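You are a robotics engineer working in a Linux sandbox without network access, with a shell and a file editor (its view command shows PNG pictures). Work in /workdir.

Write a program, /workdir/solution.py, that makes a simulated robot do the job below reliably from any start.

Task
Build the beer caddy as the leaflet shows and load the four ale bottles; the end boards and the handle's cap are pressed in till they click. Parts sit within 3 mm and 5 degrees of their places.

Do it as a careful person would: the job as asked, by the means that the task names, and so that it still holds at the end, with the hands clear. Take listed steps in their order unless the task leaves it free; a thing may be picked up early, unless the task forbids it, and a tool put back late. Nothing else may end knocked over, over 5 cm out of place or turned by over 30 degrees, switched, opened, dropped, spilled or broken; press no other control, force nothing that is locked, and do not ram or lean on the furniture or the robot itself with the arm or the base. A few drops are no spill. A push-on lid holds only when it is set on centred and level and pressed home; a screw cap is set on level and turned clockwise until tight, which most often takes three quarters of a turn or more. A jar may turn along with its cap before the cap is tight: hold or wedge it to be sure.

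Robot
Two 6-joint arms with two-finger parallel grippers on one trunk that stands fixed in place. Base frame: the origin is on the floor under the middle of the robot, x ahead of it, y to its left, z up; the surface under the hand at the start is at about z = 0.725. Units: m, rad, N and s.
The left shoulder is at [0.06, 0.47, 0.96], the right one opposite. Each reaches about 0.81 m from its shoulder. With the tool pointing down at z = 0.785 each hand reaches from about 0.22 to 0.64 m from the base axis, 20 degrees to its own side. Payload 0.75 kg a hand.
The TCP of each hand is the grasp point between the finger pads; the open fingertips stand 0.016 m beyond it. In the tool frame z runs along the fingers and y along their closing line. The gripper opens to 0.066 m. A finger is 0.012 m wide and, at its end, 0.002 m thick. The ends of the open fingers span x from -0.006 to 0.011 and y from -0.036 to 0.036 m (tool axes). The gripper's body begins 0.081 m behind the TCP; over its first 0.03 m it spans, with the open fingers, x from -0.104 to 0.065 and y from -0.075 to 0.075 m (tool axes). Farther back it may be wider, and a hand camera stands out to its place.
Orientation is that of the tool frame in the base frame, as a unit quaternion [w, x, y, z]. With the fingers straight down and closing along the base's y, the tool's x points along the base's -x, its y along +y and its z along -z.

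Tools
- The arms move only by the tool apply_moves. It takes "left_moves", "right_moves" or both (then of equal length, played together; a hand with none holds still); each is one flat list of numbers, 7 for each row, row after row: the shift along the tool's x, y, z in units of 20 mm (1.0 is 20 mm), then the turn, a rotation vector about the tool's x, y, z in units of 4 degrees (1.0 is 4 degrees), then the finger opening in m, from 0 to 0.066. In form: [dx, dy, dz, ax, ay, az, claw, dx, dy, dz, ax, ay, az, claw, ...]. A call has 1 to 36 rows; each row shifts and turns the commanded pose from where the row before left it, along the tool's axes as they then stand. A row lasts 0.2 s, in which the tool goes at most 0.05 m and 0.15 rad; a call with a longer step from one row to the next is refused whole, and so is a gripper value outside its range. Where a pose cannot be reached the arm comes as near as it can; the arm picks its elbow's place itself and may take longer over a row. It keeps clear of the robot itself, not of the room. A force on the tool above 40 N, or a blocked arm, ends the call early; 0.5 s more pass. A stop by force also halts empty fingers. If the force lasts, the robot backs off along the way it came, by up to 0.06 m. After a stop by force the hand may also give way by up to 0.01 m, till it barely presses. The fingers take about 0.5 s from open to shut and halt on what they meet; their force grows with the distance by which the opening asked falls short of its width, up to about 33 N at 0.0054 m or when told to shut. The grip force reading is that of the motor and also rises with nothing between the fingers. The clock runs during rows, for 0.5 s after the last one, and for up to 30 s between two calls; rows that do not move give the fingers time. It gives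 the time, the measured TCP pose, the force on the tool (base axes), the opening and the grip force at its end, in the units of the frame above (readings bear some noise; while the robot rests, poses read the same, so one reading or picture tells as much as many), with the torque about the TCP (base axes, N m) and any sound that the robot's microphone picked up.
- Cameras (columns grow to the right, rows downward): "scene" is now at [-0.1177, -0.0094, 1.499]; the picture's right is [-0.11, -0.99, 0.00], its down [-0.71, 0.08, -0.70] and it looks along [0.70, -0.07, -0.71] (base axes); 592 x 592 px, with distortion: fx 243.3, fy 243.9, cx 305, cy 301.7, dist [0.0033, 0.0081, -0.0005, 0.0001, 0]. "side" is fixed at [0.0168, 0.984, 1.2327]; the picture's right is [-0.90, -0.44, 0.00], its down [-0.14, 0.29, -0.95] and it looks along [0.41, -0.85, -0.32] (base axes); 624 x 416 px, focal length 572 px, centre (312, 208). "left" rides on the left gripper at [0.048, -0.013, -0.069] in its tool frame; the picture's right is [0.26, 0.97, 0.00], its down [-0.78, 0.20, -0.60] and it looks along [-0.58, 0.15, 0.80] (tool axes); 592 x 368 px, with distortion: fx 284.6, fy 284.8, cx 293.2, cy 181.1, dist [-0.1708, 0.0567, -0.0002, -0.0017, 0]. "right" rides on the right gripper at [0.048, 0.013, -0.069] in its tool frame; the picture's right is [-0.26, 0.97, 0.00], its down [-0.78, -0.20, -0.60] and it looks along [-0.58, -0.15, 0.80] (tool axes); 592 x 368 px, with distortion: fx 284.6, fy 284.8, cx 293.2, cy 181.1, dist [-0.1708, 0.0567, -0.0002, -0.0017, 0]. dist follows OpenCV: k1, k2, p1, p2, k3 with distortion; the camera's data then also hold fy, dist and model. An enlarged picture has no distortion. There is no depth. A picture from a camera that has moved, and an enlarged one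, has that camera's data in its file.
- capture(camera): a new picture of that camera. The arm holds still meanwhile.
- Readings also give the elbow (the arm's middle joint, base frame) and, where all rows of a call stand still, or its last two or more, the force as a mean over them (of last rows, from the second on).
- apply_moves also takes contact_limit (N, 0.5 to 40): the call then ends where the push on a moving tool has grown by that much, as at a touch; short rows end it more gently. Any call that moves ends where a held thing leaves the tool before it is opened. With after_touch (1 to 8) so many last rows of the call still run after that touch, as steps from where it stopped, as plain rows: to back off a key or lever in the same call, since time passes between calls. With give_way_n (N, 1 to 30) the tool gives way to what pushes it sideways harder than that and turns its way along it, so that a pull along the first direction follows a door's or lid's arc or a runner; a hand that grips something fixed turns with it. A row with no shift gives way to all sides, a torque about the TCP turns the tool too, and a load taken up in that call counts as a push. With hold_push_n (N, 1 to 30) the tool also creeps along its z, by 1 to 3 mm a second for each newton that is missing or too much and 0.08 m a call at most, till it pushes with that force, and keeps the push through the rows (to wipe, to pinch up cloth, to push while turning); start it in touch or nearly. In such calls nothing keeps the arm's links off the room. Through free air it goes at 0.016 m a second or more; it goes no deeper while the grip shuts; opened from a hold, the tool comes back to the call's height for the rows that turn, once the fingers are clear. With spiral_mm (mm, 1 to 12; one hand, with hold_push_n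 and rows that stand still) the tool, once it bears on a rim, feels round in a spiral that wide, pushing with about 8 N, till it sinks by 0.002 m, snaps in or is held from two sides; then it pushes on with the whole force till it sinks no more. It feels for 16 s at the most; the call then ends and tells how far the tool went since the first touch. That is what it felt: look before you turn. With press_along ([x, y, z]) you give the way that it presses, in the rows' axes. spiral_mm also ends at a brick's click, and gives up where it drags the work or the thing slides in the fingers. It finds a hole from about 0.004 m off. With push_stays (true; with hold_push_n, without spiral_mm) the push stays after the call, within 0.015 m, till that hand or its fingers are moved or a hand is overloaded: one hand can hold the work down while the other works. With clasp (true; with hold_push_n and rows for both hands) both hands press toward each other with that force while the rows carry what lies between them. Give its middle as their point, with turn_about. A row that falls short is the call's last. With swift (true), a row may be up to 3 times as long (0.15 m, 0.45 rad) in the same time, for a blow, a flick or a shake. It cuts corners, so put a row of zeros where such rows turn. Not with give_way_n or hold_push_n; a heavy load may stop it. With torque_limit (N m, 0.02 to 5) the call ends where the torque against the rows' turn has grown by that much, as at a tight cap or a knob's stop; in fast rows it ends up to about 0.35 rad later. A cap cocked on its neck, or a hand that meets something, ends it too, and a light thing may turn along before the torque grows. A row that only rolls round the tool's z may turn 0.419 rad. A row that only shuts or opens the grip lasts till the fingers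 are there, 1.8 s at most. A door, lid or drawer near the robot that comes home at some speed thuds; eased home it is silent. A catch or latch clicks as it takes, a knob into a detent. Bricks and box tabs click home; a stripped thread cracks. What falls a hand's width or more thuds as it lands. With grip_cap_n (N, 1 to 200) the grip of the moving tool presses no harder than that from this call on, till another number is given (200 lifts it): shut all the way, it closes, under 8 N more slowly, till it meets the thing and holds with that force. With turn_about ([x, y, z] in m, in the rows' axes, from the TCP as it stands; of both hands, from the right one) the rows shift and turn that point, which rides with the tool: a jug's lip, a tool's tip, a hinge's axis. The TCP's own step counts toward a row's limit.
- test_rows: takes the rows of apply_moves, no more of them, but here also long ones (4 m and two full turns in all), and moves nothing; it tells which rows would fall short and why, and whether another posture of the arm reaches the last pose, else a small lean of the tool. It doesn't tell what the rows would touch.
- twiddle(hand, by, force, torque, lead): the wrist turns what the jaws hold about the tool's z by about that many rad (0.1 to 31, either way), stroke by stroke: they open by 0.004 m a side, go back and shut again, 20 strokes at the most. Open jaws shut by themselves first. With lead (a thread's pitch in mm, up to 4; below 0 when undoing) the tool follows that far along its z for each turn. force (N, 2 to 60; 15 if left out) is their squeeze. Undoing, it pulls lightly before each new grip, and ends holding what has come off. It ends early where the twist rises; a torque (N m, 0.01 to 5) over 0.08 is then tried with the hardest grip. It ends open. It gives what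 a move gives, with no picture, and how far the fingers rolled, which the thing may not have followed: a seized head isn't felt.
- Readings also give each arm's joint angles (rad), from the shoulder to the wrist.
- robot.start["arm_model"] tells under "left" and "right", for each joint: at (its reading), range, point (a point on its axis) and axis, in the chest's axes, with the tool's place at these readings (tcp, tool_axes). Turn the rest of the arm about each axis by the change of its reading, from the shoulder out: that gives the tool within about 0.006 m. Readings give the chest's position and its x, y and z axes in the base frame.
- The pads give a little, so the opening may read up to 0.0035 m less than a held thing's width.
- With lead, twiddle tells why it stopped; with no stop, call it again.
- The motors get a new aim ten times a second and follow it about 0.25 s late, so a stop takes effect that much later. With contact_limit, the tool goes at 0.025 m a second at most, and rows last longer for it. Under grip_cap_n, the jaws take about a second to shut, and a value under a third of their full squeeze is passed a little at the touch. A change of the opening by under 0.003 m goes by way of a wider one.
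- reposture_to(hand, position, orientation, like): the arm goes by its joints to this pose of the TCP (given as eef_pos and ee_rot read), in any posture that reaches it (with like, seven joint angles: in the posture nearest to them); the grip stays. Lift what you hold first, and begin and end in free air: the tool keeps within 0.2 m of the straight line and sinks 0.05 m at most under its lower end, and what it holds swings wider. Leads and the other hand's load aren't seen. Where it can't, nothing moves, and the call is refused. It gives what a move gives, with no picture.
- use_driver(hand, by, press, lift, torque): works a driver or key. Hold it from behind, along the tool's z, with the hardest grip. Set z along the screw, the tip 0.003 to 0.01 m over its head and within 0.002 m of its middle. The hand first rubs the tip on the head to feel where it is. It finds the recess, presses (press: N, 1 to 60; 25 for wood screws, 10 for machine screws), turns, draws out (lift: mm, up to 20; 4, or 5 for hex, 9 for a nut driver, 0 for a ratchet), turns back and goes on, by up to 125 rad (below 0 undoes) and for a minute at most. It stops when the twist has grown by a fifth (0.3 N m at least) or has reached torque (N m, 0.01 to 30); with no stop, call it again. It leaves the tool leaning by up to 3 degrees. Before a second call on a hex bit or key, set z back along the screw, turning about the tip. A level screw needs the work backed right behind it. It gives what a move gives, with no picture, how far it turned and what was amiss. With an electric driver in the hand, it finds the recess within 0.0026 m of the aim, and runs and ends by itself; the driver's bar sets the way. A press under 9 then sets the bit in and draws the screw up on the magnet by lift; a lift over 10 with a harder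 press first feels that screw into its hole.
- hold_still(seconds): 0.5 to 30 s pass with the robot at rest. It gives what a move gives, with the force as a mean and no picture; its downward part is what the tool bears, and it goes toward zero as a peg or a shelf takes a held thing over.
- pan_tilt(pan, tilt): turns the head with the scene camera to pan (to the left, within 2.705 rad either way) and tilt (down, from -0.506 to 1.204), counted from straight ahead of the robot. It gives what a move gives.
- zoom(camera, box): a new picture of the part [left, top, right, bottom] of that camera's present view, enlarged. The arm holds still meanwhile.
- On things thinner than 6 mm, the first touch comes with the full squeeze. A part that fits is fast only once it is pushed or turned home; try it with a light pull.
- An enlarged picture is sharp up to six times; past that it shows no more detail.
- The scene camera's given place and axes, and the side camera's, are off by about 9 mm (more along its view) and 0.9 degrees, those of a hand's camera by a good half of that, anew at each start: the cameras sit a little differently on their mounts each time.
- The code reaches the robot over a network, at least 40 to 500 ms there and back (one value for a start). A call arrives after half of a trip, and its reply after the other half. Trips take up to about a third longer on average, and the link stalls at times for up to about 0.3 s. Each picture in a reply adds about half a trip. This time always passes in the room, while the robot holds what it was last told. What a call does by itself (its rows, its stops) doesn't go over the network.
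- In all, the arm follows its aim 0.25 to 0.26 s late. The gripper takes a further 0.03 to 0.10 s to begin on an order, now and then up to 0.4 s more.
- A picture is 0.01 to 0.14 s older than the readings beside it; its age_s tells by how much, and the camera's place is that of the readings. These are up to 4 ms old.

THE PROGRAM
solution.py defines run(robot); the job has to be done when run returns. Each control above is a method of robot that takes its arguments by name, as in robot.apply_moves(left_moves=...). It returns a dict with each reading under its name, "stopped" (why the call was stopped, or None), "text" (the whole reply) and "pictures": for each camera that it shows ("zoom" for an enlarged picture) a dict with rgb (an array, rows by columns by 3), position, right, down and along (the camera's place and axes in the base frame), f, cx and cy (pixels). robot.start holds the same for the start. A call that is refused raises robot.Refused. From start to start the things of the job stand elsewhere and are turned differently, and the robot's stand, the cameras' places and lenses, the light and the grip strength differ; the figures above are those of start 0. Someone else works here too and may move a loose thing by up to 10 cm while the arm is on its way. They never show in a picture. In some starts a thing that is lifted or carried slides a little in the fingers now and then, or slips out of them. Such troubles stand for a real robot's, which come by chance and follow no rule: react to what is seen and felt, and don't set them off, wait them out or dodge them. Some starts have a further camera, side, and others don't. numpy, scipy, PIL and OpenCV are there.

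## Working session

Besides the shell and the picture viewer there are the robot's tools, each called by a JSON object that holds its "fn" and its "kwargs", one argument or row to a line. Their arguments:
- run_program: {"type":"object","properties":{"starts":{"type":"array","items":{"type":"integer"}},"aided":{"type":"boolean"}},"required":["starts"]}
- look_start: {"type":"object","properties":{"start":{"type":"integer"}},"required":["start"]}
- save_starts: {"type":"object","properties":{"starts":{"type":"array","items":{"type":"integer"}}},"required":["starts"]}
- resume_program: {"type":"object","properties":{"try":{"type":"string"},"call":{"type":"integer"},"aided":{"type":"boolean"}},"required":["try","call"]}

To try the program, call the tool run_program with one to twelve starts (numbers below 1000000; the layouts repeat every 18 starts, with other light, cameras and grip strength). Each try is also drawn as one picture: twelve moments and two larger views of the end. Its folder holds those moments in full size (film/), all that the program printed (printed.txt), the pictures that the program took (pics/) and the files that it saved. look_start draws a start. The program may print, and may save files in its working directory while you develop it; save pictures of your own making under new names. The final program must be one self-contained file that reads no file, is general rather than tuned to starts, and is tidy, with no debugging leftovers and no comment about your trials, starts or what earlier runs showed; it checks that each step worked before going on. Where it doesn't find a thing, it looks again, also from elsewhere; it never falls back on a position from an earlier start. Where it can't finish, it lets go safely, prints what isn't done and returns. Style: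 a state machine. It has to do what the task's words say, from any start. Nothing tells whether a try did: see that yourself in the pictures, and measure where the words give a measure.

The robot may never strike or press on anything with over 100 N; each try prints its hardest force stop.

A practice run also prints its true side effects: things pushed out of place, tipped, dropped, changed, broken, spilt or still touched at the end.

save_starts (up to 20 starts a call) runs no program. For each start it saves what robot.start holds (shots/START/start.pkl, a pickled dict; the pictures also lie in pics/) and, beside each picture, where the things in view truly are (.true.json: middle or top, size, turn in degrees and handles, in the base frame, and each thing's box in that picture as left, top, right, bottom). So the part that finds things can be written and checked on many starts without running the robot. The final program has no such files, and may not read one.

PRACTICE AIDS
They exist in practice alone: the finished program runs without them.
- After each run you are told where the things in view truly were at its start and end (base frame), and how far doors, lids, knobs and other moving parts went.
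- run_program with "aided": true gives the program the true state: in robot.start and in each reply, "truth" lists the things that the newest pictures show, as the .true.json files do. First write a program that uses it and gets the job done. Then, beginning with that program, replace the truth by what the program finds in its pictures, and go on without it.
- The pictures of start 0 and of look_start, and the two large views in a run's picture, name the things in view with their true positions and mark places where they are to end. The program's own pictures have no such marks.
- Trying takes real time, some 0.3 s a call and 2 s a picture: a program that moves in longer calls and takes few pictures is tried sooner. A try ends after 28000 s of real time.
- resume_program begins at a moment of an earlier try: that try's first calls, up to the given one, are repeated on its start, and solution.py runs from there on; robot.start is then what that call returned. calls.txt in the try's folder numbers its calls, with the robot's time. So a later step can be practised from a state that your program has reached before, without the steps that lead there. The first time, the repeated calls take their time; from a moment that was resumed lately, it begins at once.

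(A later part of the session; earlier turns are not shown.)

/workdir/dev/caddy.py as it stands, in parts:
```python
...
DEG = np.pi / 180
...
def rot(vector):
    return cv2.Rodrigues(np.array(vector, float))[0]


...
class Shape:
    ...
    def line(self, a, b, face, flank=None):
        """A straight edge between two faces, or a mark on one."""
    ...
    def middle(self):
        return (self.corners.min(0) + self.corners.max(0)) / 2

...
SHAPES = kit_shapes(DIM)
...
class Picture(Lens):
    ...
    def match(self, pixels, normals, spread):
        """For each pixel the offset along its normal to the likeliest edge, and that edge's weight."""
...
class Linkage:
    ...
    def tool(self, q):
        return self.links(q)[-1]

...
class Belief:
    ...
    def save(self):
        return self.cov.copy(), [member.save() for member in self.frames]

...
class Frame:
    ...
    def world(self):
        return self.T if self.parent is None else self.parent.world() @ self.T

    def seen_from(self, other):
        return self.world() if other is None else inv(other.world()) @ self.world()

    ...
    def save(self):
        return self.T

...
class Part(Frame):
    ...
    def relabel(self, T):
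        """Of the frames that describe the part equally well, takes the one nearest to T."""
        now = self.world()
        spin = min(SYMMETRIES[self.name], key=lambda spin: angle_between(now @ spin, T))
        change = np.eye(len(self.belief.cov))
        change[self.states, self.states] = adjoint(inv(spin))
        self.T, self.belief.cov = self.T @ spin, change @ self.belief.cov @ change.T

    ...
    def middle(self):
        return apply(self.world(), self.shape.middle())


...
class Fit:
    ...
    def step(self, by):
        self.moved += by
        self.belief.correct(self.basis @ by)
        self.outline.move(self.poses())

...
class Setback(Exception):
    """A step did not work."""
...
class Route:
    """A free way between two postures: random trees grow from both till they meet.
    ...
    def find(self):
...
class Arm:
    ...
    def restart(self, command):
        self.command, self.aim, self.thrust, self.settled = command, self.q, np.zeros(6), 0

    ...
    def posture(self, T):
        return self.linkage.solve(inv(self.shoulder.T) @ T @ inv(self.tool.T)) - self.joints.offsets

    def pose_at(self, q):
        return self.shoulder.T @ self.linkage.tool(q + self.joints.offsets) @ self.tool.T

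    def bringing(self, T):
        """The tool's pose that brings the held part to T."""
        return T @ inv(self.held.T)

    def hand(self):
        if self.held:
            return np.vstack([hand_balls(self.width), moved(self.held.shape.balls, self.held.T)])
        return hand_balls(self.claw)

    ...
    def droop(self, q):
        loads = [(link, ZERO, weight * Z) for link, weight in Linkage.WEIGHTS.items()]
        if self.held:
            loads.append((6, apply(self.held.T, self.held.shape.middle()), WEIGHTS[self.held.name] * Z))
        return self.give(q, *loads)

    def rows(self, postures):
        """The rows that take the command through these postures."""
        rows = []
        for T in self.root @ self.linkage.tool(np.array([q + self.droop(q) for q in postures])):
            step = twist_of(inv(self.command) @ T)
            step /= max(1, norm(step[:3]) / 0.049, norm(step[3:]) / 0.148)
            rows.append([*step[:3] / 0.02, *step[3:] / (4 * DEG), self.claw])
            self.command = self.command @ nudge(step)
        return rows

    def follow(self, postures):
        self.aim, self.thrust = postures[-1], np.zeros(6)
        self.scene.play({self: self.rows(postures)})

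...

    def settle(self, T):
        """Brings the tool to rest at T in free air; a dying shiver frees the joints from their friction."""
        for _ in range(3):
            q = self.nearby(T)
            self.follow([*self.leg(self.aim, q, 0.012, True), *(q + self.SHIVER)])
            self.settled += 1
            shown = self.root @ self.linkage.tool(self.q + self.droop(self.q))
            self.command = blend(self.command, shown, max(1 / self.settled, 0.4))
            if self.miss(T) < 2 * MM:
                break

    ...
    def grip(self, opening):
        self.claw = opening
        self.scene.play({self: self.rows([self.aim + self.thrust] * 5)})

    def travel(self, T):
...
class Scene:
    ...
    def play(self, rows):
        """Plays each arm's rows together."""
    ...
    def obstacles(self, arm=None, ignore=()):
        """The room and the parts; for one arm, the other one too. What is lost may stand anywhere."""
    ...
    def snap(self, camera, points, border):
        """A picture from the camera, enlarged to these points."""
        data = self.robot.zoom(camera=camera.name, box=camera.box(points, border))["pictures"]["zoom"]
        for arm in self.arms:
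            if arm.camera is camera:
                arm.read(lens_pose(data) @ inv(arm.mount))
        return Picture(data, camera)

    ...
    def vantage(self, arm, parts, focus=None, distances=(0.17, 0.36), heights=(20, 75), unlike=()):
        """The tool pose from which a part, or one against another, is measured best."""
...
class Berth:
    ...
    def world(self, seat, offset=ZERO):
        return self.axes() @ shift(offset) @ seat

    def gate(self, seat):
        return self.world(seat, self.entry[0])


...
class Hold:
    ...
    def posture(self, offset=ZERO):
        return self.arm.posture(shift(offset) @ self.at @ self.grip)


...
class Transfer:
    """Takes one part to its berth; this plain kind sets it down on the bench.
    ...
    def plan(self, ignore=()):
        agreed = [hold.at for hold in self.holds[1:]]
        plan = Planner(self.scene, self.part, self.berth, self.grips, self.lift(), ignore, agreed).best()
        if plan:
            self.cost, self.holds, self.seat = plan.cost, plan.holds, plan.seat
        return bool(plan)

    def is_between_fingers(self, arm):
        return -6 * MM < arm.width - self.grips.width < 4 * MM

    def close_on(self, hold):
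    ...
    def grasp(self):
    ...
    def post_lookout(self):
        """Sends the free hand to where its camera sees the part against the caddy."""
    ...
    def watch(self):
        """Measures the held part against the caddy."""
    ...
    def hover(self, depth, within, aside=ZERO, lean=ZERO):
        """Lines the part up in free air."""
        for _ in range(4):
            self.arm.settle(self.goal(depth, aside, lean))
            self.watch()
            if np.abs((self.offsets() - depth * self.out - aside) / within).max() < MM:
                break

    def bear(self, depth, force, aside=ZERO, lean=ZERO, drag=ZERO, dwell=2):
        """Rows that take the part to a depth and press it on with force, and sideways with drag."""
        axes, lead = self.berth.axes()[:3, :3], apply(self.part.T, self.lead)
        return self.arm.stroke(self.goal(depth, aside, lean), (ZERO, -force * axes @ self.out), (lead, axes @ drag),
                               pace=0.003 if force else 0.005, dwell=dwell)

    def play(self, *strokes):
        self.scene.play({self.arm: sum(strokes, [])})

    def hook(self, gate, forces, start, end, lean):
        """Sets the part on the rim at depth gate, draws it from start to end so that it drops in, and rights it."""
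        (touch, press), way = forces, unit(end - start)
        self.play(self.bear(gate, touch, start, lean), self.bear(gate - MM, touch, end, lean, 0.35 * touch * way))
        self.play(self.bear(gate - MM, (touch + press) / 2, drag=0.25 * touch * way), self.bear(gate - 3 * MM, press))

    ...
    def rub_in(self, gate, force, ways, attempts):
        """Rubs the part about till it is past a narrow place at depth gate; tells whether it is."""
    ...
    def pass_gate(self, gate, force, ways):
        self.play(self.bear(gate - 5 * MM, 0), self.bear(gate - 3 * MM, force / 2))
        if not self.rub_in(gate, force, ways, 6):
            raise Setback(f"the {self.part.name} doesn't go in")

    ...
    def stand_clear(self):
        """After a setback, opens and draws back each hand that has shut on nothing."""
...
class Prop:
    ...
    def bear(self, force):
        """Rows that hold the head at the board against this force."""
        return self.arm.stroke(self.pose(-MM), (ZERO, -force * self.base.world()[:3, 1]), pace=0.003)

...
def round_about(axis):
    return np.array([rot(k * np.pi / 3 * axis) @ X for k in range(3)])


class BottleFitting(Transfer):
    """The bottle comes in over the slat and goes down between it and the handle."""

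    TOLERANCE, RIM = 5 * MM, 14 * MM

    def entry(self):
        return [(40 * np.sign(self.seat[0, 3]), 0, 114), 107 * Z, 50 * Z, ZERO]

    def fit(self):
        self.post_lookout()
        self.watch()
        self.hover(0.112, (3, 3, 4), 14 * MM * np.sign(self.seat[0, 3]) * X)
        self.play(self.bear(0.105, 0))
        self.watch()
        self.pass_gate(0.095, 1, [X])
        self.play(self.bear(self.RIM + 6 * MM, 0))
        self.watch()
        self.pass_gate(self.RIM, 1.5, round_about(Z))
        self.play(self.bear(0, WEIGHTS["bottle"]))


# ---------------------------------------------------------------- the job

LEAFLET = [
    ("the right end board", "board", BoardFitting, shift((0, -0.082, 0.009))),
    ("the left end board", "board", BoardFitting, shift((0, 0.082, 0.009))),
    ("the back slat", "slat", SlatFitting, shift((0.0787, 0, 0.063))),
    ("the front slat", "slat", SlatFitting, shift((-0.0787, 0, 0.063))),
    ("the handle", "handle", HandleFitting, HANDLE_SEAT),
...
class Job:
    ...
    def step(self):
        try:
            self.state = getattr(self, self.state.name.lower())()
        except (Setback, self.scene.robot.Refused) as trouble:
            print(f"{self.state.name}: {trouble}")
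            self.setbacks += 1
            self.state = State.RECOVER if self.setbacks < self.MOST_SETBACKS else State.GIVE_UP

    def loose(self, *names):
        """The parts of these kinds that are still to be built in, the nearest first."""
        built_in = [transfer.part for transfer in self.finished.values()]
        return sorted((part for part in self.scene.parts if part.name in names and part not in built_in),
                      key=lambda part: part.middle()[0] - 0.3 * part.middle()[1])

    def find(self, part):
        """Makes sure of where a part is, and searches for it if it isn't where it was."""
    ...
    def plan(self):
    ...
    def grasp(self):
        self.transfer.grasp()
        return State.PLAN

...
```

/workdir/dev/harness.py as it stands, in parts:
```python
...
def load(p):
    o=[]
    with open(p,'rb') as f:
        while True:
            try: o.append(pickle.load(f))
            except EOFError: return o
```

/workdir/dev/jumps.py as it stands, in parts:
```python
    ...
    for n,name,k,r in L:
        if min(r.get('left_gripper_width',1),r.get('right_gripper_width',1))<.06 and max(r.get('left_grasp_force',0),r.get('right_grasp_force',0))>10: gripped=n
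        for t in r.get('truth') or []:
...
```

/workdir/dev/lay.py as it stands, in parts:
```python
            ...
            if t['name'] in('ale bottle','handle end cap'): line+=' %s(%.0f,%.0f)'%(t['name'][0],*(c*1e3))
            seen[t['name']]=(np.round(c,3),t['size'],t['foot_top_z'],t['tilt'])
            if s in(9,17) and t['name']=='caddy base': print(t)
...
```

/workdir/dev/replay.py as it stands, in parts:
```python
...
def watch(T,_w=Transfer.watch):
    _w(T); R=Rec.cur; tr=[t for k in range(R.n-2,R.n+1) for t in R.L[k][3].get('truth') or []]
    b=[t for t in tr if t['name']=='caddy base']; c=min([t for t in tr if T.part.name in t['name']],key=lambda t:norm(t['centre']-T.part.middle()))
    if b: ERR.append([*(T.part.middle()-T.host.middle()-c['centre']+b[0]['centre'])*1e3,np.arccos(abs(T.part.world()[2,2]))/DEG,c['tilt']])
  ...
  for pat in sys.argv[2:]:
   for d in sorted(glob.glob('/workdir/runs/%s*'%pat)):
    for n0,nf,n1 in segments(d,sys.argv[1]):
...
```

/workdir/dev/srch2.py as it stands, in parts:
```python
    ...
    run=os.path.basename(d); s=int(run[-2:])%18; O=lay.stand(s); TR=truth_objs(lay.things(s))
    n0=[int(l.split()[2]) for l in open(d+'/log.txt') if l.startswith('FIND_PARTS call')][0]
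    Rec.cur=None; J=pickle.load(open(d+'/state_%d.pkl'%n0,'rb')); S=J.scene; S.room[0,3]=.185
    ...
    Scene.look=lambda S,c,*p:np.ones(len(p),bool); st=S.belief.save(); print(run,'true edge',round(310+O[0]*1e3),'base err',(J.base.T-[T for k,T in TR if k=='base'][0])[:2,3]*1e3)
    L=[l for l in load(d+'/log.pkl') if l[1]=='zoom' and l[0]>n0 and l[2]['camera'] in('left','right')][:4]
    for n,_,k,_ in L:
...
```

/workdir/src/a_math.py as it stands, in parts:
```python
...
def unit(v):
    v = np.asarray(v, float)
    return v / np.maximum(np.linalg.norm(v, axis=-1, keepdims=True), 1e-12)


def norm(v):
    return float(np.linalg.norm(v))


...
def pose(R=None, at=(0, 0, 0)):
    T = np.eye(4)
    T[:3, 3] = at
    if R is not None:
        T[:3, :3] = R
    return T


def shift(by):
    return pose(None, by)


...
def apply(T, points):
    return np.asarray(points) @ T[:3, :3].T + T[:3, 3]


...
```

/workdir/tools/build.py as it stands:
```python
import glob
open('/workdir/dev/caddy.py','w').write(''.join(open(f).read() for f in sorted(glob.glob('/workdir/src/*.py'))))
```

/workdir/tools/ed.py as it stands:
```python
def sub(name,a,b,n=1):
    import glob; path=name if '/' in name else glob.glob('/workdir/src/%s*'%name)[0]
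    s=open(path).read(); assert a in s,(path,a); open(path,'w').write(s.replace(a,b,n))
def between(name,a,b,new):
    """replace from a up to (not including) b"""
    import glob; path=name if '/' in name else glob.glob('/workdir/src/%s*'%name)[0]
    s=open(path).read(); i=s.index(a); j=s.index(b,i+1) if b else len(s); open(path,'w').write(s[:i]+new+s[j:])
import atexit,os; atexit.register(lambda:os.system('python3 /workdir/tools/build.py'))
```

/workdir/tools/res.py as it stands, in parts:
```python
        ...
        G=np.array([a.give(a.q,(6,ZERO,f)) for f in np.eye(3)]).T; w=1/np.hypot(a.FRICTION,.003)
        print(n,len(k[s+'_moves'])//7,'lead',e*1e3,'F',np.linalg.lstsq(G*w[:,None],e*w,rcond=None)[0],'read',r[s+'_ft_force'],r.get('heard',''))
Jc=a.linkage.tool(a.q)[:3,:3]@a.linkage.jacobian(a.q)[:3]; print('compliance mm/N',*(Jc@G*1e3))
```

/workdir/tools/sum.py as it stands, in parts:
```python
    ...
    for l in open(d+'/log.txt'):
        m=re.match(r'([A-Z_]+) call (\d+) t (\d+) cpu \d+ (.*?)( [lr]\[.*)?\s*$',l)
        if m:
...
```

```bash
cd /workdir/dev; cat > tr.py <<'E'
"""watch lines with the true offsets: run from to"""
from harness import *
import glob
d=glob.glob('/workdir/runs/%s*'%sys.argv[1])[0]; a,b=map(int,sys.argv[2:4]); L={l[0]:l for l in load(d+'/log.pkl')}; title=''
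for l in open(d+'/log.txt'):
    m=re.match(r'([A-Z_]+) call (\d+) t (\d+) cpu \d+ (.*?)( [lr]\[.*)?\s*$',l)
    if m: title=m[4]; n=int(m[2])
    if l.startswith('  watch'): n=int(l.split()[1])
    if not a<=n<=b: continue
    if l.startswith('  watch'):
        _,name,_,seat=[x for x in LEAFLET if x[0]==title][0]; tr=[t for k in range(n-3,n+1) for t in L[k][3].get('truth') or []]
        B=[t for t in tr if t['name']=='caddy base'][-1]; R=rot(((B['yaw']+180)%180-90)*DEG*Z); want=apply(seat,SHAPES[name].middle())
        c=min([t for t in tr if name in t['name'].split()],key=lambda t:norm((R.T@(np.array(t['centre'])-B['centre'])+.011*Z-want)*[1,1,.1])); r=[L[k][3] for k in range(n-5,n) if L[k][1]!='zoom'][-1]
        side='left' if r['left_grasp_force']>10 else 'right'
        print(re.sub(r'\s+',' ',l[:l.index('doubt')])[7:],'true',((R.T@(np.array(c['centre'])-B['centre'])+.011*Z-want)*1e3).round().astype(int),c['tilt'],'F',r[side+'_ft_force'])
    elif re.match('  (wiggle|hook)|[A-Z_]+:|GRASP|HAND_OVER',l): print(l.strip()[:140],end=' ' if l[0]==' ' else '\n')
E
python3 tr.py 042_start76 468 700
```

```text
GRASP call 472 t 1165 cpu 56 the back right bottle r[  0  -5 201] z[ 0.5 -0.5 -0.8][ 1.1  0.4  1.7 -0.6  1.4 -1.1]
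489 off [ 41.2 8.9 107.1] rot [ 1.4 -1. 0.6]  true [ 40   5 108] 1 F [1.2, 3.7, -4.4]
495 off [ 12.8 -2. 118. ] rot [-0.9 0.2 -0.1]  true [ 14   1 118] 1 F [0.4, 1.0, -4.8]
499 off [ 13. 0.5 111.5] rot [-0.1 0.2 -0.2]  true [ 14   1 112] 0 F [-1.1, -2.7, -7.0]
503 off [ 0.3 0.5 101.5] rot [-0.1 0.1 -0.1]  true [  2   1 102] 0 F [0.6, -1.0, -5.7]
507 off [-2.4 -0.8 89.4] rot [-0.4 0.5 -0.2]  true [ 0  1 90] 1 F [-0.7, -0.8, -4.9]
511 off [ 1.4 5.8 25.7] rot [ 1.1 -0.8 -0.1]  true [ 2  6 26] 2 F [0.8, 1.0, -5.5]
515 off [ 0.7 -0.8 13.5] rot [-0.2 -0.2 0.1]  true [ 2  3 14] 1 F [-1.8, -1.1, -4.1]
wiggle 11.4 1.5 1.0 519 off [ 2.4 2.9 13.4] rot [ 0.4 -0.7 0.2]  true [ 2  7 14] 2 F [0.4, -0.9, -1.1]
wiggle 11.4 1.5 1.5 523 off [ 4.3 5.1 13.5] rot [ 1.4 -1. -0. ]  true [ 4  6 14] 3 F [-0.7, -1.3, -4.8]
wiggle 11.4 1.5 2.0 528 off [ 0.3 5.4 13.2] rot [ 0.6 -0.2 0.3]  true [ 1  8 14] 2 F [-0.4, -0.6, -2.8]
wiggle 11.1 1.5 2.5 533 off [ 2.5 5.1 13.2] rot [ 1.4 -1. -0.2]  true [ 3  6 14] 3 F [0.0, -1.2, -4.8]
wiggle 11.2 1.5 3.0 538 off [ 2.6 2.8 13.2] rot [ 0.2 -0.4 0.3]  true [ 3  7 14] 2 F [1.5, 3.5, 0.0]
wiggle 11.2 1.5 3.5 543 off [ 2.9 2.3 13.4] rot [ 0.6 -0.7 0.1]  true [ 4  6 14] 3 F [-0.9, -0.2, -3.8]
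FIT: the bottle doesn't go in
555 off [ 38.1 3.3 121.5] rot [1.4 0.1 0.1]  true [ 39   1 122] 1 F [-2.4, -4.3, -5.8]
560 off [ 14.2 3.8 111. ] rot [ 0.7 -0.1 0.3]  true [ 15   2 112] 0 F [0.2, 0.2, -5.0]
566 off [ 12.3 -0.1 115.6] rot [ 0.1 0.3 -0.3]  true [ 13  -2 117] 1 F [-1.1, -2.1, -6.3]
570 off [ 2.3 -0. 103.1] rot [-0.8 0. 0.2]  true [  4   2 104] 1 F [2.8, 3.8, -3.9]
574 off [ 2.9 4.9 88.9] rot [ 0.8 -0.2 -0.1]  true [ 3  3 91] 1 F [1.4, 3.6, -4.3]
578 off [ 4. 3.7 27.8] rot [ 0.5 -0.2 -0. ]  true [ 4  2 30] 1 F [0.1, 1.7, -4.4]
582 off [ 3.2 5.8 12. ] rot [ 1.6 -1.8 0.1]  true [ 0  1 14] 0 F [0.2, -1.0, -5.5]
GRASP call 591 t 1444 cpu 71 the front left bottle r[  0  -3 165] z[ 0.8 -0.4 -0.5][ 1.   0.6  1.7 -1.1  1.2  2.1]
606 off [-38.8 3.2 125.2] rot [ 1.6 0. -0.2]  true [-39  -1 126] 1 F [-0.4, 0.0, -3.8]
612 off [-11. -0.9 112.2] rot [ 0.2 -0.1 -0.1]  true [-11  -2 113] 0 F [0.7, 3.0, -5.3]
616 off [ -0.4 -1. 110.1] rot [0.2 0. 0.1]  true [ -1  -2 111] 0 F [-1.1, -1.8, -6.0]
620 off [-0.6 -0.8 97. ] rot [ 0.3 0.2 -0.2]  true [-1 -2 98] 1 F [-1.0, -1.5, -5.4]
wiggle 94.9 1 1.0 624 off [ 0.9 -1.2 97.2] rot [ 0. -0.2 -0.2]  true [ 0 -2 98] 0 F [0.5, -0.1, -4.3]
wiggle 94.9 1 1.5 628 off [-2. 0.1 96.6] rot [0.1 0.1 0.1]  true [-2 -1 97] 0 F [-0.7, -1.4, -4.7]
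wiggle 94.6 1 2.0 632 off [-0.9 -1.6 95.7] rot [-0.1 0.3 -0.2]  true [-1 -2 96] 0 F [-0.5, -1.4, -5.4]
wiggle 93.7 1 2.5 636 off [-1.7 1.3 95.6] rot [ 0.4 -0. 0.1]  true [-2  0 96] 1 F [1.4, 3.3, -5.3]
wiggle 93.6 1 3.0 640 off [-0.3 -1.7 94.6] rot [-0.1 -0. -0.1]  true [-1 -2 95] 0 F [0.9, -0.8, -4.8]
wiggle 92.6 1 3.5 644 off [-3.3 0.2 93.6] rot [ 0.2 0.4 -0. ]  true [-3 -1 94] 0 F [0.0, -0.3, -5.2]
FIT: the bottle doesn't go in
656 off [-36.6 -2.7 110.4] rot [-0.8 0.2 0.1]  true [-36  -1 111] 0 F [0.6, 3.8, -5.0]
661 off [-13.5 1. 112.1] rot [ 0.9 -0.2 0.2]  true [-14  -1 112] 1 F [0.4, 0.1, -5.4]
665 off [ 2.3 -0.8 109.5] rot [ 0.5 0.1 -0.3]  true [  2  -2 110] 0 F [-0.2, -2.2, -5.3]
669 off [ 0.2 -1.8 94.8] rot [-0.1 0.7 -0.4]  true [ 1 -2 95] 1 F [-0.7, -1.8, -5.1]
wiggle 92.8 1 1.0 673 off [-0.3 0.7 95.3] rot [ 0.4 0. -0.2]  true [-1 -1 96] 0 F [0.4, 1.2, -5.4]
wiggle 93.3 1 1.5 677 off [ 0.1 -1.6 94.2] rot [-0.2 0.2 -0.2]  true [ 0 -2 94] 0 F [0.3, -0.9, -5.3]
wiggle 92.2 1 2.0 681 off [-1.6 0.8 92.8] rot [ 0.4 0.3 -0. ]  true [-1 -1 93] 0 F [-0.1, 1.2, -4.4]
685 off [ 2.2 3. 29.4] rot [ 1.3 -0.8 0. ]  true [-1  0 27] 1 F [0.1, -1.9, -5.5]
689 off [-0.4 -1.1 14.2] rot [-0.8 0.2 -0.2]  true [ 0  1 14] 0 F [-0.4, -2.5, -5.7]
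wiggle 12.2 1.5 1.0 693 off [ 3.8 4. 14. ] rot [ 1.7 -1. -0.2]  true [ 2  1 14] 2 F [-0.4, 1.3, -4.8]
wiggle 11.9 1.5 1.5 698 off [ 2.8 0. 14.9] rot [-0.2 -0.1 -0.4]  true [ 3  1 15] 0 F [0.3, 0.8, -4.3]
wiggle 12.8 1.5 2.0 
```

```bash
cd /workdir/tools; python3 - <<'E'
from ed import *
sub('f','self.command, self.aim, self.thrust, self.settled = command, self.q, np.zeros(6), 0','self.command, self.aim, self.settled = command, self.q, 0\n        self.thrust = self.lag = np.zeros(6)')
sub('f','[q + self.droop(q) for q in postures]','[q + self.droop(q) + self.lag for q in postures]')
sub('f','''        self.aim, self.thrust = postures[-1], np.zeros(6)
''','''        self.aim = postures[-1]
        self.thrust = self.lag = np.zeros(6)
''')
sub('f','''    def settle(self, T):''','''    def allow_for_lag(self):
        """Makes further strokes lead by most of what the last one, in free air, fell short."""
        self.lag = np.clip(self.lag + 0.7 * (self.aim - self.q), -0.015, 0.015)

    def settle(self, T):''')
sub('j','''    def hook(self''','''    def approach(self, *depths, aside=ZERO, lean=ZERO):
        """Takes the part through these depths, where nothing is in its way."""
        self.play(*(self.bear(depth, 0, aside, lean) for depth in depths))
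        self.arm.allow_for_lag()
        self.watch()

    def hook(self''')
sub('j','< 4 * MM\n','< 6 * MM\n')
between('j','class BottleFitting',None,'''class BottleFitting(Transfer):
    """The bottle comes in over the slat and goes down between it and the handle.

    It swings freely between the fingers, so its foot is hooked into the pocket along their closing line.
    """

    TOLERANCE, RIM = 5 * MM, 14 * MM

    def entry(self):
        return [(40 * np.sign(self.seat[0, 3]), 0, 114), 107 * Z, 50 * Z, ZERO]

    def fit(self):
        outward = np.sign(self.seat[0, 3]) * X
        self.post_lookout()
        self.watch()
        self.hover(0.112, (4, 4, 6), 14 * MM * outward)
        self.approach(0.104)
        self.pass_gate(0.093, 1, [X])
        way = unit(self.arm.tool.seen_from(self.host)[:3, 1] * (X + Y))
        way = -way if way @ outward > 0 else way
        lean = 3 * DEG * np.cross(Z, way)
        for start, end in ((-3, 2), (-5, 3), (-3, 4)):
            self.approach(self.RIM + 20 * MM, self.RIM + 7 * MM, aside=start * MM * way, lean=lean)
            self.hook(self.RIM, (1.5, 2.5), start * MM * way, end * MM * way, lean)
            if self.rub_in(self.RIM - 2 * MM, 1.5, round_about(Z), 3):
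                return self.play(self.bear(0, WEIGHTS["bottle"]))
        raise Setback("the bottle doesn't go into its pocket")
''')
E
cat > /workdir/dev/drop.py <<'E'
"""practice: drops parts on the way and takes pictures of where they land"""
from live import *
def drop(J,T,rng,late):
    arm=T.arm; goal=T.holds[1].at if len(T.holds)>1 else T.berth.gate(T.seat)
    P=Route(arm,(arm.aim,arm.posture(arm.bringing(goal))),J.scene.obstacles(arm),arm.hand(),arm.held).find()
    k=int(rng.integers(8,len(P)-2) if late else rng.integers(1,7)); P=P[:k+3]; rows=arm.rows(P); arm.aim=P[-1]
    for r in rows[k:]: r[6]=arm.width+.01
    J.scene.play({arm:rows}); print('   DROP',T.part.name,'row',k,'from',(T.origin[:3,3]*1e3).round(),'at',((arm.pose_at(P[k])@T.part.T)[:3,3]*1e3).round()); arm.grip(0)
def collect(robot):
    J=Job(Rec(robot)); S=J.scene; R=Rec.cur; rng=np.random.default_rng()
    while J.state is not State.CHOOSE: J.step()
    J.base.relabel(J.station)
    for name in ['cap','bottle','slat','handle','board']:
        try:
            for part in J.loose(name)[::-1 if name=='slat' else 1]:
                T=J.transfer=Transfer(S,None,part,None,shift((.38,.08 if part.parent else -.12,.99))@pose(part.world()[:3,:3]))
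                if T.plan(): break
            else: continue
            J.find(part); T.plan(); T.grasp(); T.plan(); arm=T.arm; drop(J,T,rng,name!='bottle' and rng.uniform()<.25); T.stand_clear(); S.lost.append(part)
            c=min([t for t in R.truth if name in t['name'].split()[-1:]],key=lambda t:norm((t['centre']-part.middle())[:2])); print('   LANDED',name,c['centre'],c['yaw'],c['tilt'],c['foot_top_z']); save(J)
            part.T=shift(c['centre'])@RESTS[name][0]; tried=[]
            for _ in range(3):
                arm.travel(S.vantage(arm,[part],np.array(c['centre']),distances=(.28,.45),heights=(50,88),unlike=tried)); tried.append(arm.q); S.snap(arm.camera,np.array([c['centre']]),.2); print('   PIC',R.n)
            S.lost.remove(part); part.T=shift((2,2,0))
        except Exception as e: print('   failed',name,repr(e))
E
cat > /workdir/solution.py <<'E'
import sys; sys.path.insert(0,'/workdir/dev')
from drop import *
def run(robot): collect(robot)
E
```

```text
(no output)
```

{"fn": "run_program", "kwargs": {
  "starts": [75,77,81,84],
  "aided": true
}}

```text
start 75: the program ran to its end; ended at 369 s after 145 calls; force stops 0; side effects: none; picture: runs/043_start75/film.png
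truly, at the start (base frame, m): caddy base middle [0.448, 0.015, 0.736], turned -83.0 degrees; caddy slat middle [0.414, 0.254, 0.753], turned -90.0 degrees; caddy slat middle [0.459, 0.253, 0.753], turned -90.0 degrees; caddy handle middle [0.359, 0.249, 0.751], turned 0.0 degrees; ale bottle middle [0.431, -0.189, 0.828], turned -144.0 degrees; ale bottle middle [0.378, -0.288, 0.828], turned 157.0 degrees; ale bottle middle [0.515, -0.294, 0.828], turned 174.0 degrees; ale bottle middle [0.315, -0.153, 0.828], turned -143.0 degrees; caddy end board middle [0.506, 0.253, 0.837], turned 0.0 degrees; caddy end board middle [0.556, 0.253, 0.837], turned 0.0 degrees; handle end cap middle [0.294, -0.305, 0.734], turned -7.0 degrees; parts rack middle [0.454, 0.254, 0.745], turned -90.0 degrees; mill hopper middle [0.39, -0.375, 0.752], turned -90.0 degrees; mill spindle middle [0.515, -0.38, 0.791], turned -90.0 degrees; leaflet middle [0.681, -0.012, 0.829], turned -91.0 degrees; whole butter stick middle [0.34, 0.45, 0.747], turned -90.0 degrees
truly, at the end (base frame, m): caddy base middle [0.448, 0.015, 0.736], turned -83.0 degrees; caddy slat middle [0.399, 0.154, 0.752], turned -89.0 degrees; caddy slat middle [0.458, 0.254, 0.753], turned -90.0 degrees; caddy handle middle [0.359, 0.244, 0.751], turned -1.0 degrees; ale bottle middle [0.431, -0.189, 0.828], turned -144.0 degrees; ale bottle middle [0.378, -0.288, 0.828], turned 157.0 degrees; ale bottle middle [0.515, -0.294, 0.828], turned 174.0 degrees; ale bottle middle [0.312, -0.161, 0.828], turned -142.0 degrees; caddy end board middle [0.431, 0.182, 0.822], turned 0.0 degrees; caddy end board middle [0.556, 0.253, 0.837], turned 0.0 degrees; handle end cap middle [0.301, -0.368, 0.734], turned -12.0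 degrees; mill hopper middle [0.39, -0.375, 0.752], turned -90.0 degrees; parts rack middle [0.454, 0.254, 0.745], turned -90.0 degrees; mill spindle middle [0.515, -0.38, 0.791], turned -90.0 degrees; mill drawer middle [0.378, -0.47, 0.746], turned -90.0 degrees; spindle rest middle [0.515, -0.38, 0.733], turned -90.0 degrees

start 77: the program ran to its end; ended at 441 s after 168 calls; force stops 0; side effects: none; picture: runs/043_start77/film.png
truly, at the start (base frame, m): caddy base middle [0.476, 0.016, 0.736], turned -89.0 degrees; caddy slat middle [0.373, 0.239, 0.753], turned -90.0 degrees; caddy slat middle [0.418, 0.238, 0.753], turned -90.0 degrees; caddy handle middle [0.318, 0.234, 0.751], turned -1.0 degrees; ale bottle middle [0.313, -0.098, 0.828], turned -74.0 degrees; ale bottle middle [0.301, -0.283, 0.828], turned -144.0 degrees; ale bottle middle [0.525, -0.149, 0.828], turned 37.0 degrees; ale bottle middle [0.437, -0.202, 0.828], turned 90.0 degrees; caddy end board middle [0.465, 0.238, 0.837], turned 0.0 degrees; caddy end board middle [0.515, 0.237, 0.837], turned 0.0 degrees; handle end cap middle [0.341, -0.173, 0.734], turned -24.0 degrees; parts rack middle [0.413, 0.238, 0.745], turned -90.0 degrees; whole butter stick middle [0.34, 0.45, 0.747], turned -90.0 degrees; egg middle [0.707, 0.398, 1.076], turned 17.0 degrees; side plate middle [0.715, 0.4, 1.06], turned 90.0 degrees; microwave dish middle [0.44, 0.495, 0.748], turned -90.0 degrees
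truly, at the end (base frame, m): caddy base middle [0.476, 0.016, 0.736], turned -89.0 degrees; caddy slat middle [0.373, 0.239, 0.753], turned -90.0 degrees; caddy slat middle [0.385, 0.209, 0.76], turned -92.0 degrees; caddy handle middle [0.34, 0.137, 0.741], turned -6.0 degrees; ale bottle middle [0.317, -0.097, 0.828], turned -69.0 degrees; ale bottle middle [0.301, -0.283, 0.828], turned -144.0 degrees; ale bottle middle [0.525, -0.149, 0.828], turned 37.0 degrees; ale bottle middle [0.437, -0.202, 0.828], turned 90.0 degrees; caddy end board middle [0.465, 0.238, 0.837], turned 0.0 degrees; caddy end board middle [0.515, 0.237, 0.837], turned 0.0 degrees; handle end cap middle [0.354, -0.195, 0.734], turned -33.0 degrees; parts rack middle [0.413, 0.238, 0.745], turned -90.0 degrees; whole butter stick middle [0.34, 0.45, 0.747], turned -90.0 degrees; mill hopper middle [0.39, -0.375, 0.752], turned -90.0 degrees; mill spindle middle [0.515, -0.38, 0.791], turned -90.0 degrees; mill drawer middle [0.378, -0.47, 0.746], turned -90.0 degrees

start 81: the program ran to its end; ended at 369 s after 161 calls; force stops 0; side effects: none; picture: runs/043_start81/film.png
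truly, at the start (base frame, m): caddy base middle [0.432, 0.051, 0.736], turned 0.0 degrees; caddy slat middle [0.397, 0.3, 0.753], turned -90.0 degrees; caddy slat middle [0.442, 0.3, 0.753], turned -90.0 degrees; caddy handle middle [0.342, 0.295, 0.751], turned 0.0 degrees; ale bottle middle [0.394, -0.127, 0.828], turned -68.0 degrees; ale bottle middle [0.383, -0.216, 0.828], turned -173.0 degrees; ale bottle middle [0.522, -0.099, 0.828], turned -67.0 degrees; ale bottle middle [0.539, -0.215, 0.828], turned -75.0 degrees; caddy end board middle [0.489, 0.3, 0.837], turned 0.0 degrees; caddy end board middle [0.539, 0.3, 0.837], turned 0.0 degrees; handle end cap middle [0.314, -0.174, 0.734], turned -6.0 degrees; parts rack middle [0.437, 0.3, 0.745], turned -90.0 degrees; mill hopper middle [0.39, -0.325, 0.752], turned -90.0 degrees; mill spindle middle [0.515, -0.33, 0.791], turned -90.0 degrees; whole butter stick middle [0.34, 0.5, 0.747], turned -90.0 degrees; spindle rest middle [0.515, -0.33, 0.733], turned -90.0 degrees
truly, at the end (base frame, m): caddy base middle [0.432, 0.051, 0.736], turned 0.0 degrees; caddy slat middle [0.388, 0.301, 0.769], turned -96.0 degrees; caddy slat middle [0.442, 0.3, 0.753], turned -90.0 degrees; caddy handle middle [0.343, 0.286, 0.751], turned 0.0 degrees; ale bottle middle [0.524, -0.159, 0.755], turned -104.0 degrees; ale bottle middle [0.383, -0.216, 0.828], turned -173.0 degrees; ale bottle middle [0.521, -0.096, 0.828], turned -69.0 degrees; ale bottle middle [0.54, -0.221, 0.828], turned -76.0 degrees; caddy end board middle [0.425, 0.192, 0.843], turned 1.0 degrees; caddy end board middle [0.539, 0.3, 0.837], turned 0.0 degrees; handle end cap middle [0.289, -0.26, 0.74], turned -92.0 degrees; mill hopper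 middle [0.39, -0.325, 0.752], turned -90.0 degrees; mill drawer middle [0.378, -0.42, 0.746], turned -90.0 degrees; mill spindle middle [0.515, -0.33, 0.791], turned -90.0 degrees; parts rack middle [0.437, 0.3, 0.745], turned -90.0 degrees; burr ring middle [0.515, -0.425, 0.735], turned -90.0 degrees

start 84: the program ran to its end; ended at 483 s after 188 calls; force stops 0; side effects: none; picture: runs/043_start84/film.png
truly, at the start (base frame, m): caddy base middle [0.477, -0.053, 0.736], turned -94.0 degrees; caddy slat middle [0.382, 0.191, 0.753], turned -86.0 degrees; caddy slat middle [0.427, 0.194, 0.753], turned -86.0 degrees; caddy handle middle [0.327, 0.182, 0.751], turned 4.0 degrees; ale bottle middle [0.489, -0.211, 0.828], turned 178.0 degrees; ale bottle middle [0.368, -0.239, 0.828], turned -167.0 degrees; ale bottle middle [0.309, -0.114, 0.828], turned 149.0 degrees; ale bottle middle [0.582, -0.345, 0.828], turned -163.0 degrees; caddy end board middle [0.474, 0.197, 0.837], turned 4.0 degrees; caddy end board middle [0.524, 0.2, 0.837], turned 4.0 degrees; handle end cap middle [0.353, -0.328, 0.734], turned -139.0 degrees; parts rack middle [0.422, 0.193, 0.745], turned -86.0 degrees; whole butter stick middle [0.34, 0.4, 0.747], turned -90.0 degrees; leaflet middle [0.676, -0.035, 0.83], turned -90.0 degrees; mill hopper middle [0.39, -0.425, 0.752], turned -90.0 degrees; butter board middle [0.34, 0.445, 0.728], turned -90.0 degrees
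truly, at the end (base frame, m): caddy base middle [0.477, -0.053, 0.736], turned -94.0 degrees; caddy slat middle [0.381, 0.191, 0.753], turned -86.0 degrees; caddy slat middle [0.427, 0.194, 0.753], turned -86.0 degrees; caddy handle middle [0.36, 0.1, 0.742], turned 9.0 degrees; ale bottle middle [0.489, -0.211, 0.828], turned 178.0 degrees; ale bottle middle [0.368, -0.239, 0.828], turned -167.0 degrees; ale bottle middle [0.315, -0.115, 0.828], turned 157.0 degrees; ale bottle middle [0.582, -0.345, 0.828], turned -163.0 degrees; caddy end board middle [0.498, 0.196, 0.864], turned 5.0 degrees; caddy end board middle [0.528, 0.2, 0.837], turned 4.0 degrees; handle end cap middle [0.349, -0.325, 0.734], turned -137.0 degrees; egg middle [0.707, 0.348, 1.076], turned 17.0 degrees; side plate middle [0.715, 0.35, 1.06], turned 90.0 degrees; mill hopper middle [0.39, -0.425, 0.752], turned -90.0 degrees; mill spindle middle [0.515, -0.43, 0.791], turned -90.0 degrees; mill drawer middle [0.378, -0.52, 0.746], turned -90.0 degrees
```

```bash
cd /workdir; for d in runs/043*; do echo $d; grep -E "DROP|LANDED|failed|PIC|!!|^[A-Z_]+:" $d/log.txt | cut -c1-130 | tr '\n' ' ' | sed 's/   DROP/\n DROP/g; s/  */ /g'; echo; done
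```

```text
runs/043_start75
 failed cap Setback('the cap is no longer seen where it was') 
 DROP bottle row 2 from [ 314. -149. 725.] at [ 319. -152. 768.] LANDED bottle [0.312, -0.161, 0.828] -142.0 0 [0.725, 0.931] PIC 78 PIC 80 PIC 82 
 DROP slat row 6 from [413. 257. 734.] at [364. 135. 848.] LANDED slat [0.399, 0.154, 0.752] -89.0 90 [0.747, 0.758] PIC 99 PIC 101 PIC 103 
 DROP handle row 2 from [358. 342. 751.] at [379. 322. 829.] LANDED handle [0.359, 0.244, 0.751] -1.0 90 [0.73, 0.772] PIC 118 PIC 120 PIC 122 
 DROP board row 6 from [505. 256. 735.] at [459. 190. 889.] LANDED board [0.431, 0.182, 0.822] 0.0 37 [0.732, 0.912] PIC 141 PIC 143 PIC 145 
runs/043_start77

 DROP cap row 4 from [ 343. -172. 726.] at [ 343. -193. 767.] LANDED cap [0.354, -0.195, 0.734] -33.0 0 [0.725, 0.744] PIC 85 PIC 87 PIC 89 
 DROP bottle row 4 from [312. -97. 725.] at [ 320. -101. 780.] LANDED bottle [0.317, -0.097, 0.828] -69.0 0 [0.725, 0.931] PIC 105 PIC 107 PIC 109 !! call 120 t 315.6 None {'heard': 'thud'} 
 DROP slat row 8 from [417. 239. 734.] at [394. 184. 919.] LANDED slat [0.385, 0.209, 0.76] -92.0 19 [0.733, 0.788] PIC 125 PIC 127 PIC 129 !! call 139 t 360.8 None {'heard': 'thud'} 
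 DROP handle row 8 from [317. 325. 751.] at [375. 210. 930.] LANDED handle [0.34, 0.137, 0.741] -6.0 94 [0.712, 0.769] PIC 144 PIC 146 PIC 148 
 DROP board row 1 from [464. 239. 733.] at [467. 228. 809.] LANDED board [0.465, 0.238, 0.837] 0.0 0 [0.733, 0.941] PIC 164 PIC 166 PIC 168 
runs/043_start81
 !! call 65 t 121.0 None {'heard': 'thud'} 
 DROP cap row 6 from [ 318. -171. 725.] at [ 319. -172. 845.] LANDED cap [0.289, -0.26, 0.74] -92.0 87 [0.718, 0.761] PIC 70 PIC 72 PIC 74 !! call 87 t 180.8 None {'heard': 'thud'} 
 DROP bottle row 1 from [ 397. -124. 725.] at [ 402. -122. 1020.] LANDED bottle [0.383, -0.216, 0.828] -173.0 0 [0.725, 0.931] PIC 92 PIC 94 PIC 96 
 DROP slat row 2 from [398. 302. 734.] at [381. 301. 784.] LANDED slat [0.389, 0.301, 0.769] -92.0 0 [0.749, 0.789] PIC 114 PIC 116 PIC 118 
 DROP handle row 2 from [343. 387. 752.] at [358. 354. 825.] LANDED handle [0.343, 0.286, 0.751] 0.0 90 [0.73, 0.772] PIC 134 PIC 136 PIC 138 !! call 152 t 346.7 None {'heard': 'thud'} 
 DROP board row 12 from [490. 303. 733.] at [417. 155. 964.] LANDED board [0.425, 0.192, 0.843] 1.0 13 [0.72, 0.966] PIC 157 PIC 159 PIC 161 
runs/043_start84

 DROP cap row 5 from [ 367. -327. 725.] at [ 365. -324. 812.] LANDED cap [0.349, -0.325, 0.734] -137.0 0 [0.725, 0.744] PIC 101 PIC 103 PIC 105 
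 DROP bottle row 6 from [ 323. -112. 725.] at [ 330. -111. 793.] LANDED bottle [0.315, -0.115, 0.828] 157.0 0 [0.725, 0.931] PIC 123 PIC 125 PIC 127 
 DROP slat row 1 from [396. 192. 734.] at [393. 183. 801.] LANDED slat [0.382, 0.191, 0.753] -86.0 0 [0.733, 0.773] PIC 144 PIC 146 PIC 148 
 DROP handle row 6 from [336. 273. 752.] at [389. 165. 894.] LANDED handle [0.36, 0.1, 0.742] 9.0 94 [0.716, 0.768] PIC 163 PIC 165 PIC 167 
 DROP board row 2 from [488. 197. 733.] at [480. 180. 826.] LANDED board [0.498, 0.196, 0.864] 5.0 17 [0.763, 0.966] PIC 184 PIC 186 PIC 188 
```

```bash
cd /workdir; wc -l src/*.py; ls dev tools; cat solution.py; ls -d runs/* 2>/dev/null | tail -12; ls
```

```text
   147 src/a_math.py
   318 src/b_shapes.py
   114 src/c_picture.py
    66 src/d_linkage.py
   249 src/e_belief.py
   291 src/f_arm.py
   185 src/g_scene.py
   163 src/h_search.py
   211 src/i_plan.py
   467 src/j_skill.py
   282 src/k_job.py
  2493 total
dev:
__pycache__
an.py
ba.py
ba2.py
caddy.py
cm.py
cm2.py
col.py
diag.py
drop.py
exp.py
ffit.py
ffit2.py
fit1.py
g1.py
g2.py
harness.py
jumps.py
kdata.pkl
kfit.py
kfit2.py
kfit3.py
kin0.py
kreg.py
kreg2.py
lay.py
live.py
off.py
ov
pics.py
q1.py
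q2.py
q3.py
q4.py
q5.py
rect.py
replay.py
srch.py
srch2.py
t1.py
t2.py
t3.py
t4.py
tr.py
vis0.py

tools:
build.py
calls.py
dry.sh
ed.py
last.sh
mont.py
pm.py
res.py
sum.py
import sys; sys.path.insert(0,'/workdir/dev')
from drop import *
def run(robot): collect(robot)
runs/041_start62
runs/041_start70
runs/041_start74
runs/041_start83
runs/042_start76
runs/042_start79
runs/042_start86
runs/042_start87
runs/043_start75
runs/043_start77
runs/043_start81
runs/043_start84
dev
pics
runs
shots
solution.py
src
start0
tools
```

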